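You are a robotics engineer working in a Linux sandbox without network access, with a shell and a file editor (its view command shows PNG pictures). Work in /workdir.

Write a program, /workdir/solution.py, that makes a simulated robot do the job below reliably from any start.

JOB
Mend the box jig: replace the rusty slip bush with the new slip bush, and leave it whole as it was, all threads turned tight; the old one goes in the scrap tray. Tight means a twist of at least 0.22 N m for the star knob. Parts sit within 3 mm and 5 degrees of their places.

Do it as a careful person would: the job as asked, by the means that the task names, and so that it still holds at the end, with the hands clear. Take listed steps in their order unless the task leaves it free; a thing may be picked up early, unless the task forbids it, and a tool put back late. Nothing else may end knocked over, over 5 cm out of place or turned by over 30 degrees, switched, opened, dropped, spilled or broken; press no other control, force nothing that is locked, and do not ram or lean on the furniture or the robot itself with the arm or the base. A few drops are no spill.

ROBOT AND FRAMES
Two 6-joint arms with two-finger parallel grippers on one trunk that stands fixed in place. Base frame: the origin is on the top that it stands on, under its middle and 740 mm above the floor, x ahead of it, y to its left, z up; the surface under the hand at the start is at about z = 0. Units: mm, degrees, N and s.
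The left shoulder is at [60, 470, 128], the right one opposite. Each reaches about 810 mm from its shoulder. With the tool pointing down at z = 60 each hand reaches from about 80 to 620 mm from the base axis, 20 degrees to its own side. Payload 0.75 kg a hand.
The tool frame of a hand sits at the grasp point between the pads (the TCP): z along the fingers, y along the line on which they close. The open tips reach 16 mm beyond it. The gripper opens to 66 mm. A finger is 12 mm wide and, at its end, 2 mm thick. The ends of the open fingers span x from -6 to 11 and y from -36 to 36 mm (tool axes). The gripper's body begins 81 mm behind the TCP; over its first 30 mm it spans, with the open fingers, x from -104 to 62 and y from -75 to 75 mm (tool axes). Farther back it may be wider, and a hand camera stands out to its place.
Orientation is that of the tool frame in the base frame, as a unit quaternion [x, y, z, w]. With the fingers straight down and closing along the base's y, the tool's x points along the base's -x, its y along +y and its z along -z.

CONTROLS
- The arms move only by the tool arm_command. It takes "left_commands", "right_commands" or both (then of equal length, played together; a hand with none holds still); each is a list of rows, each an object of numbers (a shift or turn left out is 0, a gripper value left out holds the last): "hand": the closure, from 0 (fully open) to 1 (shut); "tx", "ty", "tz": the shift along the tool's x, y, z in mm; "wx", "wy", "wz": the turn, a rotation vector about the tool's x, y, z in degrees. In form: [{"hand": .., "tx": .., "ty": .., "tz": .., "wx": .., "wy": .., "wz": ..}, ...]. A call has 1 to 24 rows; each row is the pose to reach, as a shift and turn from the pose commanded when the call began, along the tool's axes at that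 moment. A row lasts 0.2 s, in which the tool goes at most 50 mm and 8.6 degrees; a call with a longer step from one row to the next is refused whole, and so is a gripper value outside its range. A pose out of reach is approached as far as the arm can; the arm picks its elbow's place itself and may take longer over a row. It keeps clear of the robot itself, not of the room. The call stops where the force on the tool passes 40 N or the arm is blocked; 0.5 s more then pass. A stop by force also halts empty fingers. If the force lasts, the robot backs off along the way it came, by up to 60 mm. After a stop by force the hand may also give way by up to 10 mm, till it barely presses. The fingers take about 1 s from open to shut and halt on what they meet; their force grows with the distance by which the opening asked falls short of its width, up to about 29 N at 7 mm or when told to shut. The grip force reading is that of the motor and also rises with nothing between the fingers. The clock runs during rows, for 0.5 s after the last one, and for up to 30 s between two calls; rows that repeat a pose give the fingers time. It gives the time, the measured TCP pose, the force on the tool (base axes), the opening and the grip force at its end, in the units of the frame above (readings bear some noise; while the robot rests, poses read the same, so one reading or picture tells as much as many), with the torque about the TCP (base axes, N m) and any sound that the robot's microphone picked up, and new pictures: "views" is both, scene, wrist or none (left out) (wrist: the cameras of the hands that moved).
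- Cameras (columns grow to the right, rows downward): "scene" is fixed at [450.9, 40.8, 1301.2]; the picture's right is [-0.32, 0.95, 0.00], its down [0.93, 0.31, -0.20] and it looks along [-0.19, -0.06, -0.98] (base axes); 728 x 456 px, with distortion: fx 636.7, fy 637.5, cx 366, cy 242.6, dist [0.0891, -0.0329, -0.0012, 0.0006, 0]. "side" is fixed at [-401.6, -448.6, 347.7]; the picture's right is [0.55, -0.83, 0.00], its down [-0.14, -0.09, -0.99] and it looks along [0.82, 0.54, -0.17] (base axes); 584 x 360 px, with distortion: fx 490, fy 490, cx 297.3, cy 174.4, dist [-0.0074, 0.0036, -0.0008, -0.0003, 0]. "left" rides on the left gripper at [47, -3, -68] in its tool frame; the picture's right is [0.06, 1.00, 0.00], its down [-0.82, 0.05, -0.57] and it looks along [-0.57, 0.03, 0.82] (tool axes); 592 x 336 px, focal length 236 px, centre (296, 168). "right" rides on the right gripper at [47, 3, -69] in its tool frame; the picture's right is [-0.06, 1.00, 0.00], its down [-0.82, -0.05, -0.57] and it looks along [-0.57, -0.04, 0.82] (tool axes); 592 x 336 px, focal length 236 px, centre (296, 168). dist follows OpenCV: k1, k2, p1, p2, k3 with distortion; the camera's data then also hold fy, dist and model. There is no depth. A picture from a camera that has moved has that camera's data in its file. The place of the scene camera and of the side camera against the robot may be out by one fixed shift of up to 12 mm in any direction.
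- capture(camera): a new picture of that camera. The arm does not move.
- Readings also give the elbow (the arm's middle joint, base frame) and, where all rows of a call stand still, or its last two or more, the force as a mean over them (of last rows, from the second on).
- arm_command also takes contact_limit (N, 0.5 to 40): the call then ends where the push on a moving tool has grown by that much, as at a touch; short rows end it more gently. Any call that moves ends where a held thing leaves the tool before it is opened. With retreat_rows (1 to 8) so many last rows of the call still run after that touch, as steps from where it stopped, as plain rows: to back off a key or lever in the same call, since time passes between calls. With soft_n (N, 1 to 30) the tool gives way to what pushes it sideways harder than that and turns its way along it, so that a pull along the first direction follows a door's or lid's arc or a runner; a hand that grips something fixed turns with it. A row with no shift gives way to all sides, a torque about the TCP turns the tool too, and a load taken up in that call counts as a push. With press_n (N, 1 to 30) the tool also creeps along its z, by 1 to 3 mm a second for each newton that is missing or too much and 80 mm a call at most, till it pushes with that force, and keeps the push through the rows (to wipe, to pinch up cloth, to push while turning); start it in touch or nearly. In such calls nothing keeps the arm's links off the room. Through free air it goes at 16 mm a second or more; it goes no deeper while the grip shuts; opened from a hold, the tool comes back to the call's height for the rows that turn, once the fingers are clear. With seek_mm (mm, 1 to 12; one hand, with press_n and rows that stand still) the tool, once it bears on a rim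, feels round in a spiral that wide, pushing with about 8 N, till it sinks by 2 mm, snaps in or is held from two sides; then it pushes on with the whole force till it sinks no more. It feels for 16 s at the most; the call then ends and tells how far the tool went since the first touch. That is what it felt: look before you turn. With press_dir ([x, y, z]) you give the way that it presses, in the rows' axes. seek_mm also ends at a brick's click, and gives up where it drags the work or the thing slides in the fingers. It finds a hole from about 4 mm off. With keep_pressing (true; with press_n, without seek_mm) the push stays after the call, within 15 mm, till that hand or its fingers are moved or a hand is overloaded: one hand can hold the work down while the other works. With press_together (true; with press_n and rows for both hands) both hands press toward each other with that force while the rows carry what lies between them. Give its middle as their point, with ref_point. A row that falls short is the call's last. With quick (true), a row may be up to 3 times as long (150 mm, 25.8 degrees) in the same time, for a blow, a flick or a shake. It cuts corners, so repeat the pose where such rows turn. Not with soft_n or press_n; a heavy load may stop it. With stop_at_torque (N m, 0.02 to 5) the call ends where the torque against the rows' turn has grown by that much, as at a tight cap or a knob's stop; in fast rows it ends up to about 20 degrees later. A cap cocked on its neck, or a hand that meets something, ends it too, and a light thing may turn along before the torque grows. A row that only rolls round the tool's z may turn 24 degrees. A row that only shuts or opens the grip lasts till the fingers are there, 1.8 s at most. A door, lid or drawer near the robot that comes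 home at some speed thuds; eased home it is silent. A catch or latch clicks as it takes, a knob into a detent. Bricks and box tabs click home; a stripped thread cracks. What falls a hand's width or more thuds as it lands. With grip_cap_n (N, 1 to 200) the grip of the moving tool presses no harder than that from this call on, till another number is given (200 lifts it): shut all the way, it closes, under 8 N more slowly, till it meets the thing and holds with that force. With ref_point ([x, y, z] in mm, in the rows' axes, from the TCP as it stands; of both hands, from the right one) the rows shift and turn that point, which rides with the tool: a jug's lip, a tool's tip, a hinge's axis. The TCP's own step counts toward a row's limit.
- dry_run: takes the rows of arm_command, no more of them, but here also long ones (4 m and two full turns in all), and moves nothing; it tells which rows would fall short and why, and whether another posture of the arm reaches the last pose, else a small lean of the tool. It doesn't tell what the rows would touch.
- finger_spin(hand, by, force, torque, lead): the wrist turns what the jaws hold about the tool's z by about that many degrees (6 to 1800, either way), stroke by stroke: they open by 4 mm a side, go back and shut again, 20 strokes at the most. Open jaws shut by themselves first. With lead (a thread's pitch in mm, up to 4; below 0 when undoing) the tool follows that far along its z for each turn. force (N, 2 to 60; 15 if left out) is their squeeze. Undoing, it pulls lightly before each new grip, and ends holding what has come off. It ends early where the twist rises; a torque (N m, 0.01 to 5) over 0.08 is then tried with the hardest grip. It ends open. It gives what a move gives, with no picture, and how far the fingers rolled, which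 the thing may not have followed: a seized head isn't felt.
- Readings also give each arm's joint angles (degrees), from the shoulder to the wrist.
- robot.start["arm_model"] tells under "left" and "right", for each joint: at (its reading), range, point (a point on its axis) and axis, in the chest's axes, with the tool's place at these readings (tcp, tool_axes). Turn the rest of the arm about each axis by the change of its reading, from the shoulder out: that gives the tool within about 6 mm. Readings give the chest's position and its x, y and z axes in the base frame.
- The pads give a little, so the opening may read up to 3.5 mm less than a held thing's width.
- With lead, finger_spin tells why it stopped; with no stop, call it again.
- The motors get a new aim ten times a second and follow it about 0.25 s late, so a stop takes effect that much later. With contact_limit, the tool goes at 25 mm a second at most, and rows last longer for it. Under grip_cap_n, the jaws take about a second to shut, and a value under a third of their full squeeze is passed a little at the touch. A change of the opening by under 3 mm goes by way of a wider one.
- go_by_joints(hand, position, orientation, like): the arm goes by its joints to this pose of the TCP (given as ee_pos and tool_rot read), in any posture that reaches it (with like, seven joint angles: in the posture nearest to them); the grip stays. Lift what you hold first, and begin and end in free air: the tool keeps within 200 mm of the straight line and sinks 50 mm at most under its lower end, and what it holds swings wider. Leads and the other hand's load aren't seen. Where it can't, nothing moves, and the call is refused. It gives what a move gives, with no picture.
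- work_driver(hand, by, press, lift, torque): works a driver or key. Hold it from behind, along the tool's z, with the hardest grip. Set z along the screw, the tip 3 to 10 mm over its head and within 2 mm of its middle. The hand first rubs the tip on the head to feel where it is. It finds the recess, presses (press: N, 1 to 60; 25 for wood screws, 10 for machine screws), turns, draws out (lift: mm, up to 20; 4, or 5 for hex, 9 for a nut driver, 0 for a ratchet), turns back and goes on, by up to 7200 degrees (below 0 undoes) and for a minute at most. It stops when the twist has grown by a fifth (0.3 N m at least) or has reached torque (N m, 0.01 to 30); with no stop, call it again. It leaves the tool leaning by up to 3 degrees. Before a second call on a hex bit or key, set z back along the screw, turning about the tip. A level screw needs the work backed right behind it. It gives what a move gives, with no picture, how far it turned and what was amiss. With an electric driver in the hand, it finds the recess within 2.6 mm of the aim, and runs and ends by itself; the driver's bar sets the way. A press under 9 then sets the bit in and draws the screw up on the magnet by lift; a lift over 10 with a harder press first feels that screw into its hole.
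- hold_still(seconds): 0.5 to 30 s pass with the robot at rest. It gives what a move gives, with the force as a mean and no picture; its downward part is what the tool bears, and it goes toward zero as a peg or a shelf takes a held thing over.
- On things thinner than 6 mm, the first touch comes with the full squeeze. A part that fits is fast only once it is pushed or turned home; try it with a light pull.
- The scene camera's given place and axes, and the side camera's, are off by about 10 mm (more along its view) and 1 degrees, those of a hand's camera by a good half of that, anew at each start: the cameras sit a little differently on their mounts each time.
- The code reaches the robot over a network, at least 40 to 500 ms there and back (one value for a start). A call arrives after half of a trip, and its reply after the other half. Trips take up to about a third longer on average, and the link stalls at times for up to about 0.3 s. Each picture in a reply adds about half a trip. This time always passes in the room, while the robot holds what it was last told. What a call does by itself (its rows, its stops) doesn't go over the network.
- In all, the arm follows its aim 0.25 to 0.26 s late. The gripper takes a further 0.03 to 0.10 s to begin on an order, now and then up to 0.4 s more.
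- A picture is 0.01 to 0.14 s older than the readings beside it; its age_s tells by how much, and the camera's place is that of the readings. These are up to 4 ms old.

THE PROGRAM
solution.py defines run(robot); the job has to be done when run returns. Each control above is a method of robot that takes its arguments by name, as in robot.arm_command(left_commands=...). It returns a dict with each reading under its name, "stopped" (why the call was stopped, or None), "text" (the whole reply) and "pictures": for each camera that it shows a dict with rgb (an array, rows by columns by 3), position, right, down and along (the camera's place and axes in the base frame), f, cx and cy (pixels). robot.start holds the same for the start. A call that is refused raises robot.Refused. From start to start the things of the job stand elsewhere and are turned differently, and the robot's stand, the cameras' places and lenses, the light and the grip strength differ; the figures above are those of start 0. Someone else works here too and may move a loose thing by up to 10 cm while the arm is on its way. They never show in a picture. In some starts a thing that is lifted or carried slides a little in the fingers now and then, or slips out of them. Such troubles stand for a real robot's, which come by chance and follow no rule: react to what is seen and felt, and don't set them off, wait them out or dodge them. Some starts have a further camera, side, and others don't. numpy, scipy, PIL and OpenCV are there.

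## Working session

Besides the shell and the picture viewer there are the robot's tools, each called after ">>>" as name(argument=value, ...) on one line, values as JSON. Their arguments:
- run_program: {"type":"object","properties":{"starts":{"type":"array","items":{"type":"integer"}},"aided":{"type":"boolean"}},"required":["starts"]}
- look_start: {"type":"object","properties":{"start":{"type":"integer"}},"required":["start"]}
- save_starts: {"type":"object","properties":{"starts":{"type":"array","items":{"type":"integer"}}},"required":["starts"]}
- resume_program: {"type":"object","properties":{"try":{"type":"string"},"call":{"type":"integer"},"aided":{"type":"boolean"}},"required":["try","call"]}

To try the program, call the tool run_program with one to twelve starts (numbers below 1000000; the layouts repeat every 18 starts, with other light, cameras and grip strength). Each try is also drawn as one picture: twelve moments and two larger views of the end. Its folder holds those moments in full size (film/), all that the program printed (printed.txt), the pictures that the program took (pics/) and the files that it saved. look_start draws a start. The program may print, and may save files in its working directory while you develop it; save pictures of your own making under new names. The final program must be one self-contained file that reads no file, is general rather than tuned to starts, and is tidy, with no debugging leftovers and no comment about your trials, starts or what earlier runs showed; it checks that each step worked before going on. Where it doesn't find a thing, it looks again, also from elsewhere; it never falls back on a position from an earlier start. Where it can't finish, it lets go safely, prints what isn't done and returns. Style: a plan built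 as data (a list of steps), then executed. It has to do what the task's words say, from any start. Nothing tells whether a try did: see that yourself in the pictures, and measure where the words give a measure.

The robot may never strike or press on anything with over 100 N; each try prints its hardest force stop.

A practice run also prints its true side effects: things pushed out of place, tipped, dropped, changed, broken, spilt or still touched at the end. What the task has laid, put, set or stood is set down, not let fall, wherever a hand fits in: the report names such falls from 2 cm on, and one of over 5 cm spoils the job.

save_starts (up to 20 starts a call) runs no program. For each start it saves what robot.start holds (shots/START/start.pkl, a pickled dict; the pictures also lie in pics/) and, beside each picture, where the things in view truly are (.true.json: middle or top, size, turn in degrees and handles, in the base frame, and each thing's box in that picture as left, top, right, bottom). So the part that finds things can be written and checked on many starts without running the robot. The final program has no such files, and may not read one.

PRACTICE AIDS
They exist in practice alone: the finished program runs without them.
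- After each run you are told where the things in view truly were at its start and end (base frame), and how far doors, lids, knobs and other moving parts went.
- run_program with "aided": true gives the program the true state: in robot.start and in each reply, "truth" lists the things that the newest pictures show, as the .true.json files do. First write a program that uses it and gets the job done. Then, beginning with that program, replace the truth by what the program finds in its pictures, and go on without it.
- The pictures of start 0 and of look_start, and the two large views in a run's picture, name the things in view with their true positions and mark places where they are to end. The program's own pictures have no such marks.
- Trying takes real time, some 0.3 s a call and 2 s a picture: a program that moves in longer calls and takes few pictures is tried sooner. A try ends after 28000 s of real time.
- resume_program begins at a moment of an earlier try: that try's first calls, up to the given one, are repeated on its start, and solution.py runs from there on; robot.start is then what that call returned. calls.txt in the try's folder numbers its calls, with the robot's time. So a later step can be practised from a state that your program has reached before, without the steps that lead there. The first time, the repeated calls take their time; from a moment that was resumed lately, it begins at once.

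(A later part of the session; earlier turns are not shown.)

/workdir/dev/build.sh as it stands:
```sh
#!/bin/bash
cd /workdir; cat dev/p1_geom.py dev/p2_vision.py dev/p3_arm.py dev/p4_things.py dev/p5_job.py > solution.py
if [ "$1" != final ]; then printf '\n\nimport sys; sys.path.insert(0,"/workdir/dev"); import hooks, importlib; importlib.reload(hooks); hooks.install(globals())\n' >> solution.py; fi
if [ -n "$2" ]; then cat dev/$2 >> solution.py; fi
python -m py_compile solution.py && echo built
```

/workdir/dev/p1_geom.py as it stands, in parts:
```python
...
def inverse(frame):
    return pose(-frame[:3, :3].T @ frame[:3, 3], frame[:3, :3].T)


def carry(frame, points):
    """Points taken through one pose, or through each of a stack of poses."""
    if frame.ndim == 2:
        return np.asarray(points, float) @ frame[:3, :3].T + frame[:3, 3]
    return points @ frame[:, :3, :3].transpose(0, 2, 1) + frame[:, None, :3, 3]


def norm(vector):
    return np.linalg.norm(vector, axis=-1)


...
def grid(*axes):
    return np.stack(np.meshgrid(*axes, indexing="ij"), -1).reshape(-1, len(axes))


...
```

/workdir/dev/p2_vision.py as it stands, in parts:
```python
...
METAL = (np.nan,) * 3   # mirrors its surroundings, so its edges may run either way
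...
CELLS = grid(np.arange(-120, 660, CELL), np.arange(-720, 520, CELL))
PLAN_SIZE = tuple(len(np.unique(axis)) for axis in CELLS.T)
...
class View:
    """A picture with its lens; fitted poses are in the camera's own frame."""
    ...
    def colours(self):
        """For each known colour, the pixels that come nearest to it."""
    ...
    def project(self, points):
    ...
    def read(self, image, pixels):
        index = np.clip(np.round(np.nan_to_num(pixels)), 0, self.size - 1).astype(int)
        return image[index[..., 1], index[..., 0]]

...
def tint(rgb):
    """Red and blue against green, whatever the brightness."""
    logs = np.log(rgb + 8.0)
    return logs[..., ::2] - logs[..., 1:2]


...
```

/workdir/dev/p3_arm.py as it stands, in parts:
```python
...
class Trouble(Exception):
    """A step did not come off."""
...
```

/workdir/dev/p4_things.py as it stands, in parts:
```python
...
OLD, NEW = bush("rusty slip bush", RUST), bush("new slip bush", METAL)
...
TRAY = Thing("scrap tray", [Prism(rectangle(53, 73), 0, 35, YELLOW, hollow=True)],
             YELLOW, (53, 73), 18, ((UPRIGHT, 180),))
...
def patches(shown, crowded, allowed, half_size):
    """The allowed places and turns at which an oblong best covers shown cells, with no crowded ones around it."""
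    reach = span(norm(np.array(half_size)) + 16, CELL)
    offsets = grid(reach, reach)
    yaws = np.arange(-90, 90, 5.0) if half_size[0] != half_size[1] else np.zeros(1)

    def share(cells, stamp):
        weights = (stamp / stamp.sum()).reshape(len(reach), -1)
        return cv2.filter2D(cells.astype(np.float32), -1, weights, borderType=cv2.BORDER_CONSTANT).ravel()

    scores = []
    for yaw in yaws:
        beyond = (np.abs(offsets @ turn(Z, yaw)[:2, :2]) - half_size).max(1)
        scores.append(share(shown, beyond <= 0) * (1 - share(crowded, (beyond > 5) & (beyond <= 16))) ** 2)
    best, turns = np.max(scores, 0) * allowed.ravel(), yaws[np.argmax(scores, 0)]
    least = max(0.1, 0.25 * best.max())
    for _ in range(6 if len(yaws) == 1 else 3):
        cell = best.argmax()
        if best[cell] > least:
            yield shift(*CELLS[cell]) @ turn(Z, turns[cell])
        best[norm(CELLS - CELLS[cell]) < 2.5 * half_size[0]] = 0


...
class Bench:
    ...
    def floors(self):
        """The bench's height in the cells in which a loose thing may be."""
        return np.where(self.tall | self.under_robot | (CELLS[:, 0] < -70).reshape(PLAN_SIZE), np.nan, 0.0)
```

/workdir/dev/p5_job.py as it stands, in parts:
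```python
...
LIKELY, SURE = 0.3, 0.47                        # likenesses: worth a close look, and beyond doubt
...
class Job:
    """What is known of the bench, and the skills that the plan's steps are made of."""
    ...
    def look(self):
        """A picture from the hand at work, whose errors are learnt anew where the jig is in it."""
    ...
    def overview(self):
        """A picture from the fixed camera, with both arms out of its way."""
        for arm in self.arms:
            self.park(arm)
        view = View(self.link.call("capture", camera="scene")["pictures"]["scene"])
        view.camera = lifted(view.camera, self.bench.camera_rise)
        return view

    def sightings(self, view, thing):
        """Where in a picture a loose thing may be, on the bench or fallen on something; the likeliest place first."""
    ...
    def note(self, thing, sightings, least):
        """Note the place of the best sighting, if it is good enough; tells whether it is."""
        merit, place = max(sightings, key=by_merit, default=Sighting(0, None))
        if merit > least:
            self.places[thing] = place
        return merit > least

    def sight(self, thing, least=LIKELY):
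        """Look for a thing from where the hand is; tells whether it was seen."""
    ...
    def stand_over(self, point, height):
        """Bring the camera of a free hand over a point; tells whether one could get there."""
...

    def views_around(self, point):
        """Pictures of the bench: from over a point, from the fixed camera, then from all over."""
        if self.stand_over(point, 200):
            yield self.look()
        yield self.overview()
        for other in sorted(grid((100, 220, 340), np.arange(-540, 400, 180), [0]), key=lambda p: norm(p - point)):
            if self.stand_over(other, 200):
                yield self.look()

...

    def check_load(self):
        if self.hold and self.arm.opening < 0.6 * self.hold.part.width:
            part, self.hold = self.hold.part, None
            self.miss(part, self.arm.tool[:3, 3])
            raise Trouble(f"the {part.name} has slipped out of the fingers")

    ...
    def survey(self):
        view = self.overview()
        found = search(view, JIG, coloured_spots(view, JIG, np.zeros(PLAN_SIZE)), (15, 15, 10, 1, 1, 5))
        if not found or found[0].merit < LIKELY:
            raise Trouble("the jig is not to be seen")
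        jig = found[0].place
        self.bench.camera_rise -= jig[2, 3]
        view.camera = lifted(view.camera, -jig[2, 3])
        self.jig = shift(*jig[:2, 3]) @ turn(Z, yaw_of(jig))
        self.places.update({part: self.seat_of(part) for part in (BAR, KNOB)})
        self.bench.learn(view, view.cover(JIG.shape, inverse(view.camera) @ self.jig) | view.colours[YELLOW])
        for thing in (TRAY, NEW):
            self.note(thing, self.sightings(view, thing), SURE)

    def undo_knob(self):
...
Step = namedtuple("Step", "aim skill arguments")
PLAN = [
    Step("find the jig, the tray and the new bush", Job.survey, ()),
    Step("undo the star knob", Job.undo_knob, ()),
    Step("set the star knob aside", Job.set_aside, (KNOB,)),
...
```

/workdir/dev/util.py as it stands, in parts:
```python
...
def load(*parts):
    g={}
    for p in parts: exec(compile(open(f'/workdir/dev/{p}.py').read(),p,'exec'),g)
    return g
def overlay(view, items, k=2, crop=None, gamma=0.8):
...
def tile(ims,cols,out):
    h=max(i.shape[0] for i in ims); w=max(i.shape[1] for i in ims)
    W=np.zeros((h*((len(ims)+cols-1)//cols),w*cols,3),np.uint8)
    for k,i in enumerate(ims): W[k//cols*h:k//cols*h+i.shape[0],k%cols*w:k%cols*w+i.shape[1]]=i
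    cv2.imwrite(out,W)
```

```bash
cd /workdir && python - <<'E'
p='dev/p4_things.py'; s=open(p).read()
s=s.replace('''        return np.where(self.tall | self.under_robot | (CELLS[:, 0] < -70).reshape(PLAN_SIZE), np.nan, 0.0)''','''        beyond = ((CELLS[:, 0] < -70) | (CELLS[:, 0] > 500)).reshape(PLAN_SIZE)
        return np.where(ndimage.binary_dilation(self.tall, iterations=3) | self.under_robot | beyond, np.nan, 0.0)''')
s=s.replace("range(6 if len(yaws) == 1 else 3)","range(8 if len(yaws) == 1 else 3)")
open(p,'w').write(s)
E
python dev/t2.py 6 23 21 39 57 17 14 10 12 20 24 3
```

```text
6 jig 0.73 tray 0.76 rank 0 merit 0.58 err 0.9 post 0/0 false [(0.44, [-346.0, -58.0], 2)] 7.5s
23 jig 0.79 tray 0.91 rank 0 merit 0.67 err 0.8 post 0/0 false [(0.43, [-285.0, 110.0], 2)] 7.1s
21 jig 0.88 tray 0.94 rank 1 merit 0.43 err 2.8 post 1/90 false [(0.47, [75.0, 240.0], 1)] 7.1s
39 jig 0.83 tray 0.68 rank 1 merit 0.47 err 13.0 post 1/90 false [(0.51, [-324.0, 162.0], 1)] 6.9s
57 jig 0.87 tray 0.85 rank 1 merit 0.44 err 2.8 post 1/90 false [(0.49, [129.0, -72.0], 1)] 6.3s
17 jig 0.81 tray 0.85 rank 1 merit 0.49 err 0.8 post 0/0 false [(0.52, [-320.0, 105.0], 1)] 6.5s
14 jig 0.90 tray 0.85 rank 0 merit 0.44 err 0.6 post 0/0 false [(0.43, [197.0, -138.0], 1)] 5.2s
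10 jig 0.79 tray 0.89 rank 0 merit 0.73 err 1.3 post 0/0 false [(0.48, [151.0, -237.0], 1)] 5.8s
12 jig 0.86 tray 0.93 rank 0 merit 0.69 err 0.6 post 0/0 false [(0.49, [168.0, -227.0], 1)] 6.1s
20 jig 0.82 tray 0.79 rank 0 merit 0.69 err 1.8 post 0/0 false [(0.48, [206.0, -301.0], 1)] 5.7s
24 jig 0.92 tray 0.89 rank 0 merit 0.62 err 0.4 post 0/0 false [(0.44, [169.0, -222.0], 1)] 6.3s
3 jig 0.92 tray 0.88 rank 0 merit 0.55 err 5.6 post 1/90 false [(0.49, [-317.0, 80.0], 2)] 5.9s
```

```bash
cd /workdir && cat > dev/ed.py <<'E'
def edit(p,pairs):
    p='/workdir/dev/'+p; s=open(p).read()
    for a,b in pairs:
        assert s.count(a)==1,(p,a,s.count(a))
        s=s.replace(a,b)
    open(p,'w').write(s)
def between(p,a,b,new):
    p='/workdir/dev/'+p; s=open(p).read(); assert s.count(a)==1,(a,s.count(a)); i=s.index(a); j=s.index(b,i); open(p,'w').write(s[:i]+new+s[j:])
E
cd dev && python - <<'E'
from ed import *
between('p5_job.py','    def views_around(self','    def check_load','''    def views_of_bench(self):
        """Pictures from over the place of the latest loss, from the fixed camera, then from all over the bench."""
        middle = self.jig[:3, 3] if self.lost_at is None else self.lost_at
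        if self.lost_at is not None and self.stand_over(middle, 210):
            yield self.look()
        yield self.overview()
        for point in sorted(grid((100, 220, 340), np.arange(-540, 400, 180), [0]), key=lambda p: norm(p - middle)):
            if self.stand_over(point, 210):
                yield self.look()

    def find(self, thing):
        """Seek a loose thing, and make sure of it by a close look."""
        tried = []
        for view in self.views_of_bench():
            for merit, place in self.sightings(view, thing)[:4]:
                point = place[:3, 3]
                if merit > LIKELY and all(norm(point - other) > 25 for other in tried):
                    tried.append(point)
                    self.places[thing] = place
                    if self.stand_over(point, 90 + thing.half_size[1]) and self.sight(thing, SURE):
                        self.lost_at = None
                        return
                    del self.places[thing]
        raise Trouble(f"the {thing.name} is nowhere to be seen")

''')
edit('p5_job.py',[('''        for thing in (TRAY, NEW):
            self.note(thing, self.sightings(view, thing), SURE)
''','''        self.note(TRAY, self.sightings(view, TRAY), SURE)
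'''),
('''    Step("find the jig, the tray and the new bush", Job.survey, ()),
''','''    Step("find the jig and the tray", Job.survey, ()),
    Step("find the new bush", Job.find, (NEW,)),
''')])
E
cd .. && dev/build.sh dev
```

```text
built
```

>>> run_program(starts=[2,3,6,14,8,9], aided=true)

```text
start 2: the program ran to its end; ended at 488 s after 254 calls; force stops 0; side effects: none; picture: runs/015_start2/film.png
truly, at the start (base frame, mm): slip bush middle [222.0, 2.0, 62.0], turned -90.0 degrees; slip bush middle [222.0, -38.0, 62.0], turned -90.0 degrees; new slip bush middle [215.0, -360.0, 18.0], turned 78.0 degrees; slip bush middle [222.0, -142.0, 62.0], turned -90.0 degrees; keeper bar middle [222.0, -70.0, 85.0], turned -90.0 degrees; star knob middle [222.0, -70.0, 102.0], turned -90.0 degrees; rusty slip bush middle [222.0, -102.0, 62.0], turned -90.0 degrees; scrap tray top [192.0, 200.0, 4.0], turned -90.0 degrees; leaflet middle [433.0, -165.0, 133.0], turned -75.0 degrees; scrap tray middle [192.0, 200.0, 18.0], turned -90.0 degrees
truly, at the end (base frame, mm): slip bush middle [222.0, 2.0, 62.0], turned -90.0 degrees; slip bush middle [222.0, -38.0, 62.0], turned -90.0 degrees; new slip bush middle [222.0, -102.0, 62.0], turned 62.0 degrees; slip bush middle [222.0, -142.0, 62.0], turned -90.0 degrees; keeper bar middle [221.0, -71.0, 85.0], turned -90.0 degrees; star knob middle [222.0, -70.0, 102.0], turned 31.0 degrees; rusty slip bush middle [191.0, 202.0, 22.0], turned 134.0 degrees; scrap tray top [192.0, 200.0, 4.0], turned -90.0 degrees; dust cap middle [328.0, 585.0, 9.0], turned 0.0 degrees; dust cap middle [266.0, 585.0, 9.0], turned 0.0 degrees; dust cap middle [204.0, 585.0, 9.0], turned 0.0 degrees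; cream clamp block middle [323.0, 694.0, 8.0], turned -90.0 degrees; dust cap middle [142.0, 585.0, 9.0], turned 0.0 degrees; brown clamp block middle [323.0, 748.0, 12.0], turned -90.0 degrees; cream clamp block middle [157.0, 694.0, 8.0], turned -90.0 degrees; leaflet middle [433.0, -165.0, 133.0], turned -75.0 degrees
The jig is mended.

start 3: the program ran to its end; ended at 1095 s after 518 calls; force stops 0; side effects: none; picture: runs/015_start3/film.png
truly, at the start (base frame, mm): slip bush middle [322.0, -48.0, 62.0], turned -90.0 degrees; slip bush middle [322.0, -88.0, 62.0], turned -90.0 degrees; new slip bush middle [303.0, -440.0, 12.0], turned 1.0 degrees; slip bush middle [322.0, -192.0, 62.0], turned -90.0 degrees; keeper bar middle [322.0, -120.0, 85.0], turned -90.0 degrees; star knob middle [322.0, -120.0, 102.0], turned -90.0 degrees; rusty slip bush middle [322.0, -152.0, 62.0], turned -90.0 degrees; scrap tray top [292.0, 150.0, 4.0], turned -90.0 degrees; dust cap middle [304.0, 535.0, 9.0], turned 0.0 degrees; dust cap middle [242.0, 535.0, 9.0], turned 0.0 degrees; dust cap middle [366.0, 535.0, 9.0], turned 0.0 degrees; dust cap middle [428.0, 535.0, 9.0], turned 0.0 degrees; cream clamp block middle [257.0, 644.0, 8.0], turned -90.0 degrees; cream clamp block middle [423.0, 644.0, 8.0], turned -90.0 degrees; brown clamp block middle [257.0, 698.0, 12.0], turned -90.0 degrees; brown clamp block middle [423.0, 698.0, 12.0], turned -90.0 degrees
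truly, at the end (base frame, mm): slip bush middle [322.0, -48.0, 62.0], turned -90.0 degrees; slip bush middle [322.0, -88.0, 62.0], turned -90.0 degrees; new slip bush middle [322.0, -152.0, 62.0], turned 144.0 degrees; slip bush middle [322.0, -192.0, 62.0], turned -90.0 degrees; keeper bar middle [322.0, -121.0, 85.0], turned -90.0 degrees; star knob middle [322.0, -120.0, 102.0], turned -1.0 degrees; rusty slip bush middle [293.0, 155.0, 22.0], turned -135.0 degrees; scrap tray top [293.0, 151.0, 4.0], turned -90.0 degrees; dust cap middle [304.0, 535.0, 9.0], turned 0.0 degrees; dust cap middle [242.0, 535.0, 9.0], turned 0.0 degrees; dust cap middle [366.0, 535.0, 9.0], turned 0.0 degrees; dust cap middle [428.0, 535.0, 9.0], turned 0.0 degrees; cream clamp block middle [257.0, 644.0, 8.0], turned -90.0 degrees; cream clamp block middle [423.0, 644.0, 8.0], turned -90.0 degrees; brown clamp block middle [257.0, 698.0, 12.0], turned -90.0 degrees; brown clamp block middle [423.0, 698.0, 12.0], turned -90.0 degrees
Trying to fit the new bush: the new slip bush could not be taken up.
Trying to fit the new bush: the new slip bush could not be taken up.
Trying to fit the new bush: the new slip bush could not be taken up.
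The jig is mended.

start 6: the program ran to its end; ended at 526 s after 247 calls; force stops 0; side effects: none; picture: runs/015_start6/film.png
truly, at the start (base frame, mm): slip bush middle [322.0, 102.0, 62.0], turned -90.0 degrees; slip bush middle [322.0, 62.0, 62.0], turned -90.0 degrees; new slip bush middle [278.0, -141.0, 18.0], turned -56.0 degrees; slip bush middle [322.0, -42.0, 62.0], turned -90.0 degrees; keeper bar middle [322.0, 30.0, 85.0], turned -90.0 degrees; star knob middle [322.0, 30.0, 102.0], turned -90.0 degrees; rusty slip bush middle [322.0, -2.0, 62.0], turned -90.0 degrees; scrap tray top [292.0, 300.0, 4.0], turned -90.0 degrees; scrap tray middle [292.0, 300.0, 18.0], turned -90.0 degrees; leaflet middle [569.0, 12.0, 133.0], turned -92.0 degrees
truly, at the end (base frame, mm): slip bush middle [322.0, 102.0, 62.0], turned -90.0 degrees; slip bush middle [322.0, 62.0, 62.0], turned -90.0 degrees; new slip bush middle [322.0, -2.0, 62.0], turned -45.0 degrees; slip bush middle [322.0, -42.0, 62.0], turned -90.0 degrees; keeper bar middle [322.0, 29.0, 85.0], turned -90.0 degrees; star knob middle [322.0, 30.0, 102.0], turned -2.0 degrees; rusty slip bush middle [293.0, 298.0, 22.0], turned -179.0 degrees; scrap tray top [292.0, 300.0, 4.0], turned -90.0 degrees; dust cap middle [304.0, 685.0, 9.0], turned 0.0 degrees; dust cap middle [366.0, 685.0, 9.0], turned 0.0 degrees; dust cap middle [242.0, 685.0, 9.0], turned 0.0 degrees; scrap tray middle [292.0, 300.0, 18.0], turned -90.0 degrees; dust cap middle [428.0, 685.0, 9.0], turned 0.0 degrees; cream clamp block middle [257.0, 794.0, 8.0], turned -90.0 degrees; cream clamp block middle [423.0, 794.0, 8.0], turned -90.0 degrees
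The jig is mended.

start 14: the program ran to its end; ended at 626 s after 276 calls; force stops 0; side effects: none; picture: runs/015_start14/film.png
truly, at the start (base frame, mm): slip bush middle [322.0, 102.0, 62.0], turned -90.0 degrees; slip bush middle [322.0, 62.0, 62.0], turned -90.0 degrees; new slip bush middle [405.0, -54.0, 18.0], turned -126.0 degrees; slip bush middle [322.0, -42.0, 62.0], turned -90.0 degrees; keeper bar middle [322.0, 30.0, 85.0], turned -90.0 degrees; star knob middle [322.0, 30.0, 102.0], turned -90.0 degrees; rusty slip bush middle [322.0, -2.0, 62.0], turned -90.0 degrees; scrap tray top [292.0, 300.0, 4.0], turned -90.0 degrees; scrap tray middle [292.0, 300.0, 18.0], turned -90.0 degrees; leaflet middle [583.0, 90.0, 133.0], turned -89.0 degrees
truly, at the end (base frame, mm): slip bush middle [322.0, 102.0, 62.0], turned -90.0 degrees; slip bush middle [322.0, 62.0, 62.0], turned -90.0 degrees; new slip bush middle [322.0, -2.0, 62.0], turned 56.0 degrees; slip bush middle [322.0, -42.0, 62.0], turned -90.0 degrees; keeper bar middle [322.0, 30.0, 85.0], turned -90.0 degrees; star knob middle [322.0, 30.0, 102.0], turned -4.0 degrees; rusty slip bush middle [293.0, 298.0, 22.0], turned 165.0 degrees; scrap tray top [292.0, 300.0, 4.0], turned -90.0 degrees; dust cap middle [304.0, 685.0, 9.0], turned 0.0 degrees; dust cap middle [242.0, 685.0, 9.0], turned 0.0 degrees; dust cap middle [366.0, 685.0, 9.0], turned 0.0 degrees; scrap tray middle [292.0, 300.0, 18.0], turned -90.0 degrees; dust cap middle [428.0, 685.0, 9.0], turned 0.0 degrees; cream clamp block middle [257.0, 794.0, 8.0], turned -90.0 degrees; cream clamp block middle [423.0, 794.0, 8.0], turned -90.0 degrees; brown clamp block middle [257.0, 848.0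, 12.0], turned -90.0 degrees
The jig is mended.

start 8: the program ran to its end; ended at 539 s after 246 calls; force stops 0; side effects: none; picture: runs/015_start8/film.png
truly, at the start (base frame, mm): slip bush middle [222.0, 52.0, 62.0], turned -90.0 degrees; slip bush middle [222.0, 12.0, 62.0], turned -90.0 degrees; new slip bush middle [151.0, -139.0, 18.0], turned -33.0 degrees; slip bush middle [222.0, -92.0, 62.0], turned -90.0 degrees; keeper bar middle [222.0, -20.0, 85.0], turned -90.0 degrees; star knob middle [222.0, -20.0, 102.0], turned -90.0 degrees; rusty slip bush middle [222.0, -52.0, 62.0], turned -90.0 degrees; scrap tray top [192.0, 250.0, 4.0], turned -90.0 degrees; leaflet middle [424.0, 15.0, 133.0], turned -92.0 degrees; scrap tray middle [192.0, 250.0, 18.0], turned -90.0 degrees
truly, at the end (base frame, mm): slip bush middle [222.0, 52.0, 62.0], turned -90.0 degrees; slip bush middle [222.0, 12.0, 62.0], turned -90.0 degrees; new slip bush middle [222.0, -52.0, 62.0], turned 18.0 degrees; slip bush middle [222.0, -92.0, 62.0], turned -90.0 degrees; keeper bar middle [222.0, -20.0, 85.0], turned -90.0 degrees; star knob middle [222.0, -20.0, 102.0], turned -3.0 degrees; rusty slip bush middle [192.0, 248.0, 22.0], turned -74.0 degrees; scrap tray top [192.0, 250.0, 4.0], turned -90.0 degrees; dust cap middle [328.0, 635.0, 9.0], turned 0.0 degrees; dust cap middle [266.0, 635.0, 9.0], turned 0.0 degrees; dust cap middle [204.0, 635.0, 9.0], turned 0.0 degrees; cream clamp block middle [323.0, 744.0, 8.0], turned -90.0 degrees; scrap tray middle [192.0, 250.0, 18.0], turned -90.0 degrees; brown clamp block middle [323.0, 798.0, 12.0], turned -90.0 degrees; cream clamp block middle [157.0, 744.0, 8.0], turned -90.0 degrees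; brown clamp block middle [157.0, 798.0, 12.0], turned -90.0 degrees
The jig is mended.

start 9: the program ran to its end; ended at 587 s after 262 calls; force stops 0; side effects: none; picture: runs/015_start9/film.png
truly, at the start (base frame, mm): slip bush middle [172.0, 52.0, 62.0], turned -90.0 degrees; slip bush middle [172.0, 12.0, 62.0], turned -90.0 degrees; new slip bush middle [123.0, -164.0, 18.0], turned -71.0 degrees; slip bush middle [172.0, -92.0, 62.0], turned -90.0 degrees; keeper bar middle [172.0, -20.0, 85.0], turned -90.0 degrees; star knob middle [172.0, -20.0, 102.0], turned -90.0 degrees; rusty slip bush middle [172.0, -52.0, 62.0], turned -90.0 degrees; scrap tray top [142.0, 250.0, 4.0], turned -90.0 degrees; leaflet middle [388.0, -158.0, 133.0], turned -79.0 degrees; scrap tray middle [142.0, 250.0, 18.0], turned -90.0 degrees
truly, at the end (base frame, mm): slip bush middle [172.0, 52.0, 62.0], turned -90.0 degrees; slip bush middle [172.0, 12.0, 62.0], turned -90.0 degrees; new slip bush middle [172.0, -52.0, 62.0], turned -78.0 degrees; slip bush middle [172.0, -92.0, 62.0], turned -90.0 degrees; keeper bar middle [172.0, -20.0, 85.0], turned 90.0 degrees; star knob middle [172.0, -20.0, 102.0], turned -39.0 degrees; rusty slip bush middle [150.0, 246.0, 22.0], turned -89.0 degrees; scrap tray top [142.0, 250.0, 4.0], turned -90.0 degrees; dust cap middle [278.0, 635.0, 9.0], turned 0.0 degrees; dust cap middle [216.0, 635.0, 9.0], turned 0.0 degrees; dust cap middle [154.0, 635.0, 9.0], turned 0.0 degrees; cream clamp block middle [273.0, 744.0, 8.0], turned -90.0 degrees; leaflet middle [388.0, -158.0, 133.0], turned -79.0 degrees; brown clamp block middle [273.0, 798.0, 12.0], turned -90.0 degrees; scrap tray middle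 [142.0, 250.0, 18.0], turned -90.0 degrees; cream clamp block middle [107.0, 744.0, 8.0], turned -90.0 degrees
The jig is mended.
```

```bash
cd /workdir; grep -n "STATE 7 after" -A150 runs/015_start3/dbg.txt | grep -vE "pic |set_fingers|stand_over|travel" | head -90| cut -c1-200
```

```text
252:STATE 7 after call 118 real 246 cpu 23 clock 250.5
253-fit new slip bush 
254-  fetch new slip bush _ 
255-    choose new slip bush ([  33.7 -333.1    0.     0.1    0. ],[ -74.3 -327.3    0.     0.1    0. ],[ -47.3 -372.2    0.     0.1    0. ],[   9.7 -381.2    0.     0.1    0. ]..)  => 31.2 right tool
256-    pick new slip bush v[-313.7  128.5   34.5    0.1   55. ] [ -11.4 -300.7   13.7  -93.6   90. ] 
259-        move v[ -33.4  188.3  139.8 -135.5   37.5] v[ -11.3 -255.2  128.5  -89.6   35. ] v[ -11.2 -335.2   83.5  -89.6   35. ] pace=35 => #122 r v[  -9.8 -335.9   83.8  -89.2   34.6] op 65.8 F[-3.
260-      sight new slip bush 
262-        track new slip bush (0.55,[ -18.4 -299.4   12.1   63.7   90. ])
263-      => True [ -18.4 -299.4   12.1   63.7   90. ] TRUE ([-19.0, -320.0, 12.0], 1.0, 90)
265-      move v[ -18.4 -333.9   40.9  -89.9   35. ] pace=12.00 => #125 r v[ -16.8 -335.2   42.   -89.4   34.8] op 38.9 F[1.0, -0.1, 2.1] Tz 0.04
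266-      move v[ -18.4 -333.9   40.9  -89.9   35. ] pace=12.00 => #126 r v[ -17.2 -334.    40.7  -90.    34.9] op 38.9 F[-0.4, -1.0, 1.4] Tz 0.02
267-      sight new slip bush 
269-        track new slip bush (0.19,[ -14.1 -299.6   12.4   87.1   90.2])
270-        search new slip bush ((0.31,v[ -23.4 -328.    35.6    7.2    0.2]),(0.07,[ -32.5 -254.7   12.    26.    90. ]))
271-      => False [ -18.4 -299.4   12.1   63.7   90. ] TRUE ([-19.0, -320.0, 12.0], 1.0, 90)
272-    => False
273-    find new slip bush 
277-          move v[ -18.4 -299.4  210.     0.1    0. ] pace=35 => #129 r v[ -18.7 -299.5  210.4    0.1    0.1] op 65.8 F[0.1, 0.1, -2.7] Tz -0.03
279-      learn [-1.01  0.36  5.19 -0.84  0.08 -0.07] (0.97, 272) sd [1.85 2.46 2.15 0.65 0.5  0.42]
280-      search new slip bush ((0.71,[ -19.9 -303.    12.9   89.3   90.1]),(0.17,[ -60.8 -241.3   12.    90.3   90.1]))
284-          move v[ -19.9 -303.   114.9    0.1    0. ] pace=35 => #132 r v[ -20.8 -302.6  115.5   -0.     0.1] op 65.8 F[0.8, -0.2, 2.9] Tz -0.01
285-      sight new slip bush 0.47 
287-        track new slip bush (0.74,[ -19.7 -302.8   14.6   90.2   90.4])
288-      => True [ -19.7 -302.8   14.6   90.2   90.4] TRUE ([-19.0, -320.0, 12.0], 1.0, 90)
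289-    choose new slip bush ([ -62.3 -333.2    0.     0.1    0. ],[  36.7 -333.1    0.     0.1    0. ],[ -44.3 -375.2    0.     0.1    0. ],[-101.4 -306.3    0.     0.1    0. ]..)  => 31.0 right tool
290-    pick new slip bush v[-313.7  128.5   34.5    0.1   55. ] [ -19.7 -302.8   14.6   90.2   90.4] 
293-        move v[ -19.3 -337.4   84.2  -89.3   35.4] pace=35 => #135 r v[ -20.  -337.8   83.3  -89.5   35.2] op 65.8 F[0.1, 0.0, 2.2] Tz 0.01
294-      sight new slip bush 
296-        track new slip bush (0.31,[ -14.9 -301.5   13.5   90.1   90.6])
297-        search new slip bush ((0.41,v[ -20.7 -328.5   36.3    0.     0.1]),(0.18,v[ -41.5 -260.4   36.4    3.5    0. ]))
298-      => True [ -14.9 -301.5   13.5   90.1   90.6] TRUE ([-19.0, -320.0, 12.0], 1.0, 90)
300-      move v[ -14.5 -336.1   42.   -89.4   35.6] pace=12.00 => #138 r v[ -15.8 -336.6   42.6  -89.2   35.5] op 38.9 F[0.6, -1.3, 2.9] Tz 0.06
301-      sight new slip bush 
303-        track new slip bush (0.26,[ -15.  -301.9   14.2   89.2   90.6])
304-        search new slip bush ((0.28,v[ -23.4 -330.4   36.1    2.5    0. ]),(0.07,[ -63.6 -277.7   12.4   33.1   90. ]))
305-      => False [ -14.9 -301.5   13.5   90.1   90.6] TRUE ([-19.0, -320.0, 12.0], 1.0, 90)
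306-    => False
307-    find new slip bush 
311-          move v[ -14.9 -301.5  210.     0.1    0. ] pace=35 => #141 r v[ -15.4 -301.2  210.8    0.1    0.2] op 65.8 F[0.1, 1.4, -2.5] Tz 0.02
313-      learn [-0.36  2.08  3.77 -0.79  0.07 -0.15] (0.95, 258) sd [1.83 2.61 2.11 0.65 0.47 0.42]
314-      search new slip bush ((0.75,[ -19.5 -303.4   13.1   88.6   90.1]),(0.20,[  17.6 -294.    12.    89.6   89.9]))
318-          move v[ -19.5 -303.4  115.1    0.1    0. ] pace=35 => #144 r v[ -18.3 -304.5  115.3    0.     0.3] op 65.8 F[0.6, 0.1, 1.8] Tz -0.03
319-      sight new slip bush 0.47 
321-        track new slip bush (0.74,[ -19.4 -303.1   15.   -89.7   89.9])
322-      => True [ -19.4 -303.1   15.   -89.7   89.9] TRUE ([-19.0, -320.0, 12.0], 1.0, 90)
323-    choose new slip bush ([ -62.3 -333.2    0.     0.1    0. ],[  33.7 -333.1    0.     0.1    0. ],[ -41.3 -378.2    0.     0.1    0. ],[  12.7 -381.2    0.     0.1    0. ]..)  => 30.9 right tool
324-    pick new slip bush v[-313.7  128.5   34.5    0.1   55. ] [ -19.4 -303.1   15.   -89.7   89.9] 
327-        move v[ -19.  -337.6   84.9  -89.4   34.9] pace=35 => #147 r v[ -19.4 -338.2   85.1  -89.1   34.9] op 65.8 F[0.0, -0.3, 2.4] Tz 0.04
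328-      sight new slip bush 
330-        track new slip bush (0.37,[ -15.1 -301.9   14.7   86.2   90.1])
331-        search new slip bush ((0.43,[ -18.9 -336.4   10.3   91.    89.8]),(0.17,v[ -41.9 -260.4   37.1    5.8    0.1]))
332-      => True [ -15.1 -301.9   14.7   86.2   90.1] TRUE ([-19.0, -320.0, 12.0], 1.0, 90)
334-      move v[ -14.7 -336.5   43.5  -89.2   35.1] pace=12.00 => #150 r v[ -15.  -335.8   43.2  -89.4   35. ] op 38.9 F[0.6, -1.0, 1.7] Tz 0.06
335-      sight new slip bush 
337-        track new slip bush (0.25,[ -14.8 -302.3   14.6   85.9   90.2])
338-        search new slip bush ((0.36,v[ -22.9 -329.7   34.3    1.6    0.3]),(0.07,[ -34.2 -256.8   11.3   30.7   90. ]))
339-      => False [ -15.1 -301.9   14.7   86.2   90.1] TRUE ([-19.0, -320.0, 12.0], 1.0, 90)
340-    => False
341-    find new slip bush 
345-          move v[ -15.1 -301.9  210.     0.1    0. ] pace=35 => #153 r v[ -16.8 -303.2  209.4   -0.     0.2] op 65.8 F[0.6, -0.1, -2.6] Tz 0.0
347-      learn [-0.75  1.61  3.22 -0.76  0.01 -0.13] (0.97, 243) sd [1.97 2.71 2.17 0.67 0.51 0.43]
348-      search new slip bush ((0.79,[ -19.8 -303.6   13.2   89.3   90.1]),(0.21,[   9.5 -246.4   11.6 -111.1   89.9]))
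352-          move v[ -19.8 -303.6  115.2    0.1    0. ] pace=35 => #156 r v[ -20.2 -304.3  114.9    0.2    0.1] op 65.8 F[-0.4, -0.7, 0.9] Tz 0.06
353-      sight new slip bush 0.47 
355-        track new slip bush (0.75,[ -19.6 -303.4   14.7   87.9   90.1])
356-      => True [ -19.6 -303.4   14.7   87.9   90.1] TRUE ([-19.0, -320.0, 12.0], 1.0, 90)
357-    choose new slip bush ([ -62.3 -333.2    0.     0.1    0. ],[  33.7 -333.1    0.     0.1    0. ],[ -44.3 -375.2    0.     0.1    0. ],[  18.7 -378.1    0.     0.1    0. ]..)  => 30.9 right tool
358-    pick new slip bush v[-313.7  128.5   34.5    0.1   55. ] [ -19.6 -303.4   14.7   87.9   90.1] 
361-        move v[ -19.3 -338.    84.5  -89.6   35.1] pace=35 => #159 r v[ -19.2 -337.8   84.8  -89.5   35.1] op 65.8 F[-0.3, 0.9, 1.2] Tz 0.04
362-      sight new slip bush 
364-        track new slip bush (0.38,[ -15.4 -301.9   14.7   88.9   90.2])
365-        search new slip bush ((0.37,v[ -22.4 -329.3   36.    -1.9    0.1]),(0.17,v[ -42.1 -260.1   37.2   -7.6    0.1]))
366-      => True [ -15.4 -301.9   14.7   88.9   90.2] TRUE ([-19.0, -320.0, 12.0], 1.0, 90)
368-      move v[ -15.1 -336.5   43.4  -89.5   35.2] pace=12.00 => #162 r v[ -14.9 -336.2   43.3  -89.4   35. ] op 38.9 F[-1.1, -0.9, 2.9] Tz 0.1
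369-      sight new slip bush 
371-        track new slip bush (0.22,[ -21.9 -302.4   14.5   90.3   90.3])
372-        search new slip bush ((0.41,v[ -20.7 -329.7   36.   -12.1    0.2]),(0.07,[ -12.9 -281.4   11.2  121.6   89.9]))
373-      => False [ -15.4 -301.9   14.7   88.9   90.2] TRUE ([-19.0, -320.0, 12.0], 1.0, 90)
374-    => False
375-    find new slip bush 
379-          move v[ -15.4 -301.9  210.     0.1    0. ] pace=35 => #165 r v[ -16.4 -301.4  209.6   -0.     0.2] op 65.8 F[-0.8, -0.9, -2.6] Tz -0.03
381-      learn [-0.48  2.1   2.61 -0.68  0.02 -0.28] (0.95, 251) sd [1.87 2.59 2.1  0.64 0.48 0.42]
382-      search new slip bush ((0.77,[ -19.6 -303.9   13.6   89.3   90.1]),(0.27,v[ -44.6 -257.2   37.     6.1    0. ]))
386-          move v[ -19.6 -303.9  115.6    0.1    0. ] pace=35 => #168 r v[ -19.7 -304.4  114.4    0.1    0.2] op 65.8 F[-0.3, 1.3, 2.4] Tz -0.01
387-      sight new slip bush 0.47 
389-        track new slip bush (0.75,[ -19.7 -303.2   16.1  -85.8   89.9])
390-      => True [ -19.7 -303.2   16.1  -85.8   89.9] TRUE ([-19.0, -320.0, 12.0], 1.0, 90)
391-    choose new slip bush ([ -62.3 -333.2    0.     0.1    0. ],[  36.7 -333.1    0.     0.1    0. ],[ -41.3 -381.2    0.     0.1    0. ],[-101.4 -303.3    0.     0.1    0. ]..)  => 30.9 right tool
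392-    pick new slip bush v[-313.7  128.5   34.5    0.1   55. ] [ -19.7 -303.2   16.1  -85.8   89.9] 
395-        move v[ -19.4 -337.8   86.   -89.6   34.9] pace=35 => #171 r v[ -19.5 -337.8   87.1  -89.3   34.8] op 65.8 F[-0.5, 0.1, 1.8] Tz 0.08
```

```bash
cd /workdir && grep -n "STATE 7 after" -A60 runs/015_start3/dbg.txt | grep -E "pic " | head -9; cat > dev/t3.py <<'E'
import sys; sys.path.insert(0,'/workdir/dev')
from util import *
g=load('p1_geom','p2_vision','p3_arm','p4_things'); globals().update(g)
log=pickle.load(open('/workdir/runs/015_start3/log.pkl','rb')); ims=[]
idx=[i for i,L in enumerate(log) if L['tag'] in ('#123','#127','#133','#139')]
for i in idx:
    L=log[i]; v=View(L['pic']); v.camera=L['camera']; v.hidden=L['hidden']
    last=L['places']['new slip bush']
    c=v.project(carry(inverse(v.camera)@last,np.array([[0,0,18.]])))[0].astype(int)
    box=(max(c[0]-50,0),max(c[1]-50,0),max(c[0]-50,0)+100,max(c[1]-50,0)+100); sl=np.s_[box[1]:box[3],box[0]:box[2]]
    t=tint(v.smooth); ch=np.clip((t[...,0]-t[...,1])*400,0,255).astype(np.uint8)
    up=lambda x:cv2.resize(x,None,fx=3,fy=3,interpolation=cv2.INTER_CUBIC)
    ims+=[overlay(v,[],3,box,1),up(np.dstack([ch[sl]]*3)),up(np.dstack([v.colours[METAL][sl].astype(np.uint8)*255]*3))]
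tile(ims[::3]+ims[1::3]+ims[2::3],len(idx),'/tmp/m.png')
E
python dev/t3.py
```

```text
261-        pic 26 #123
268-        pic 27 #127
278-      pic 28 #130
286-        pic 29 #133
295-        pic 30 #136
302-        pic 31 #139
312-      pic 32 #142
512-      pic 54 #210
520-        pic 55 #213
```

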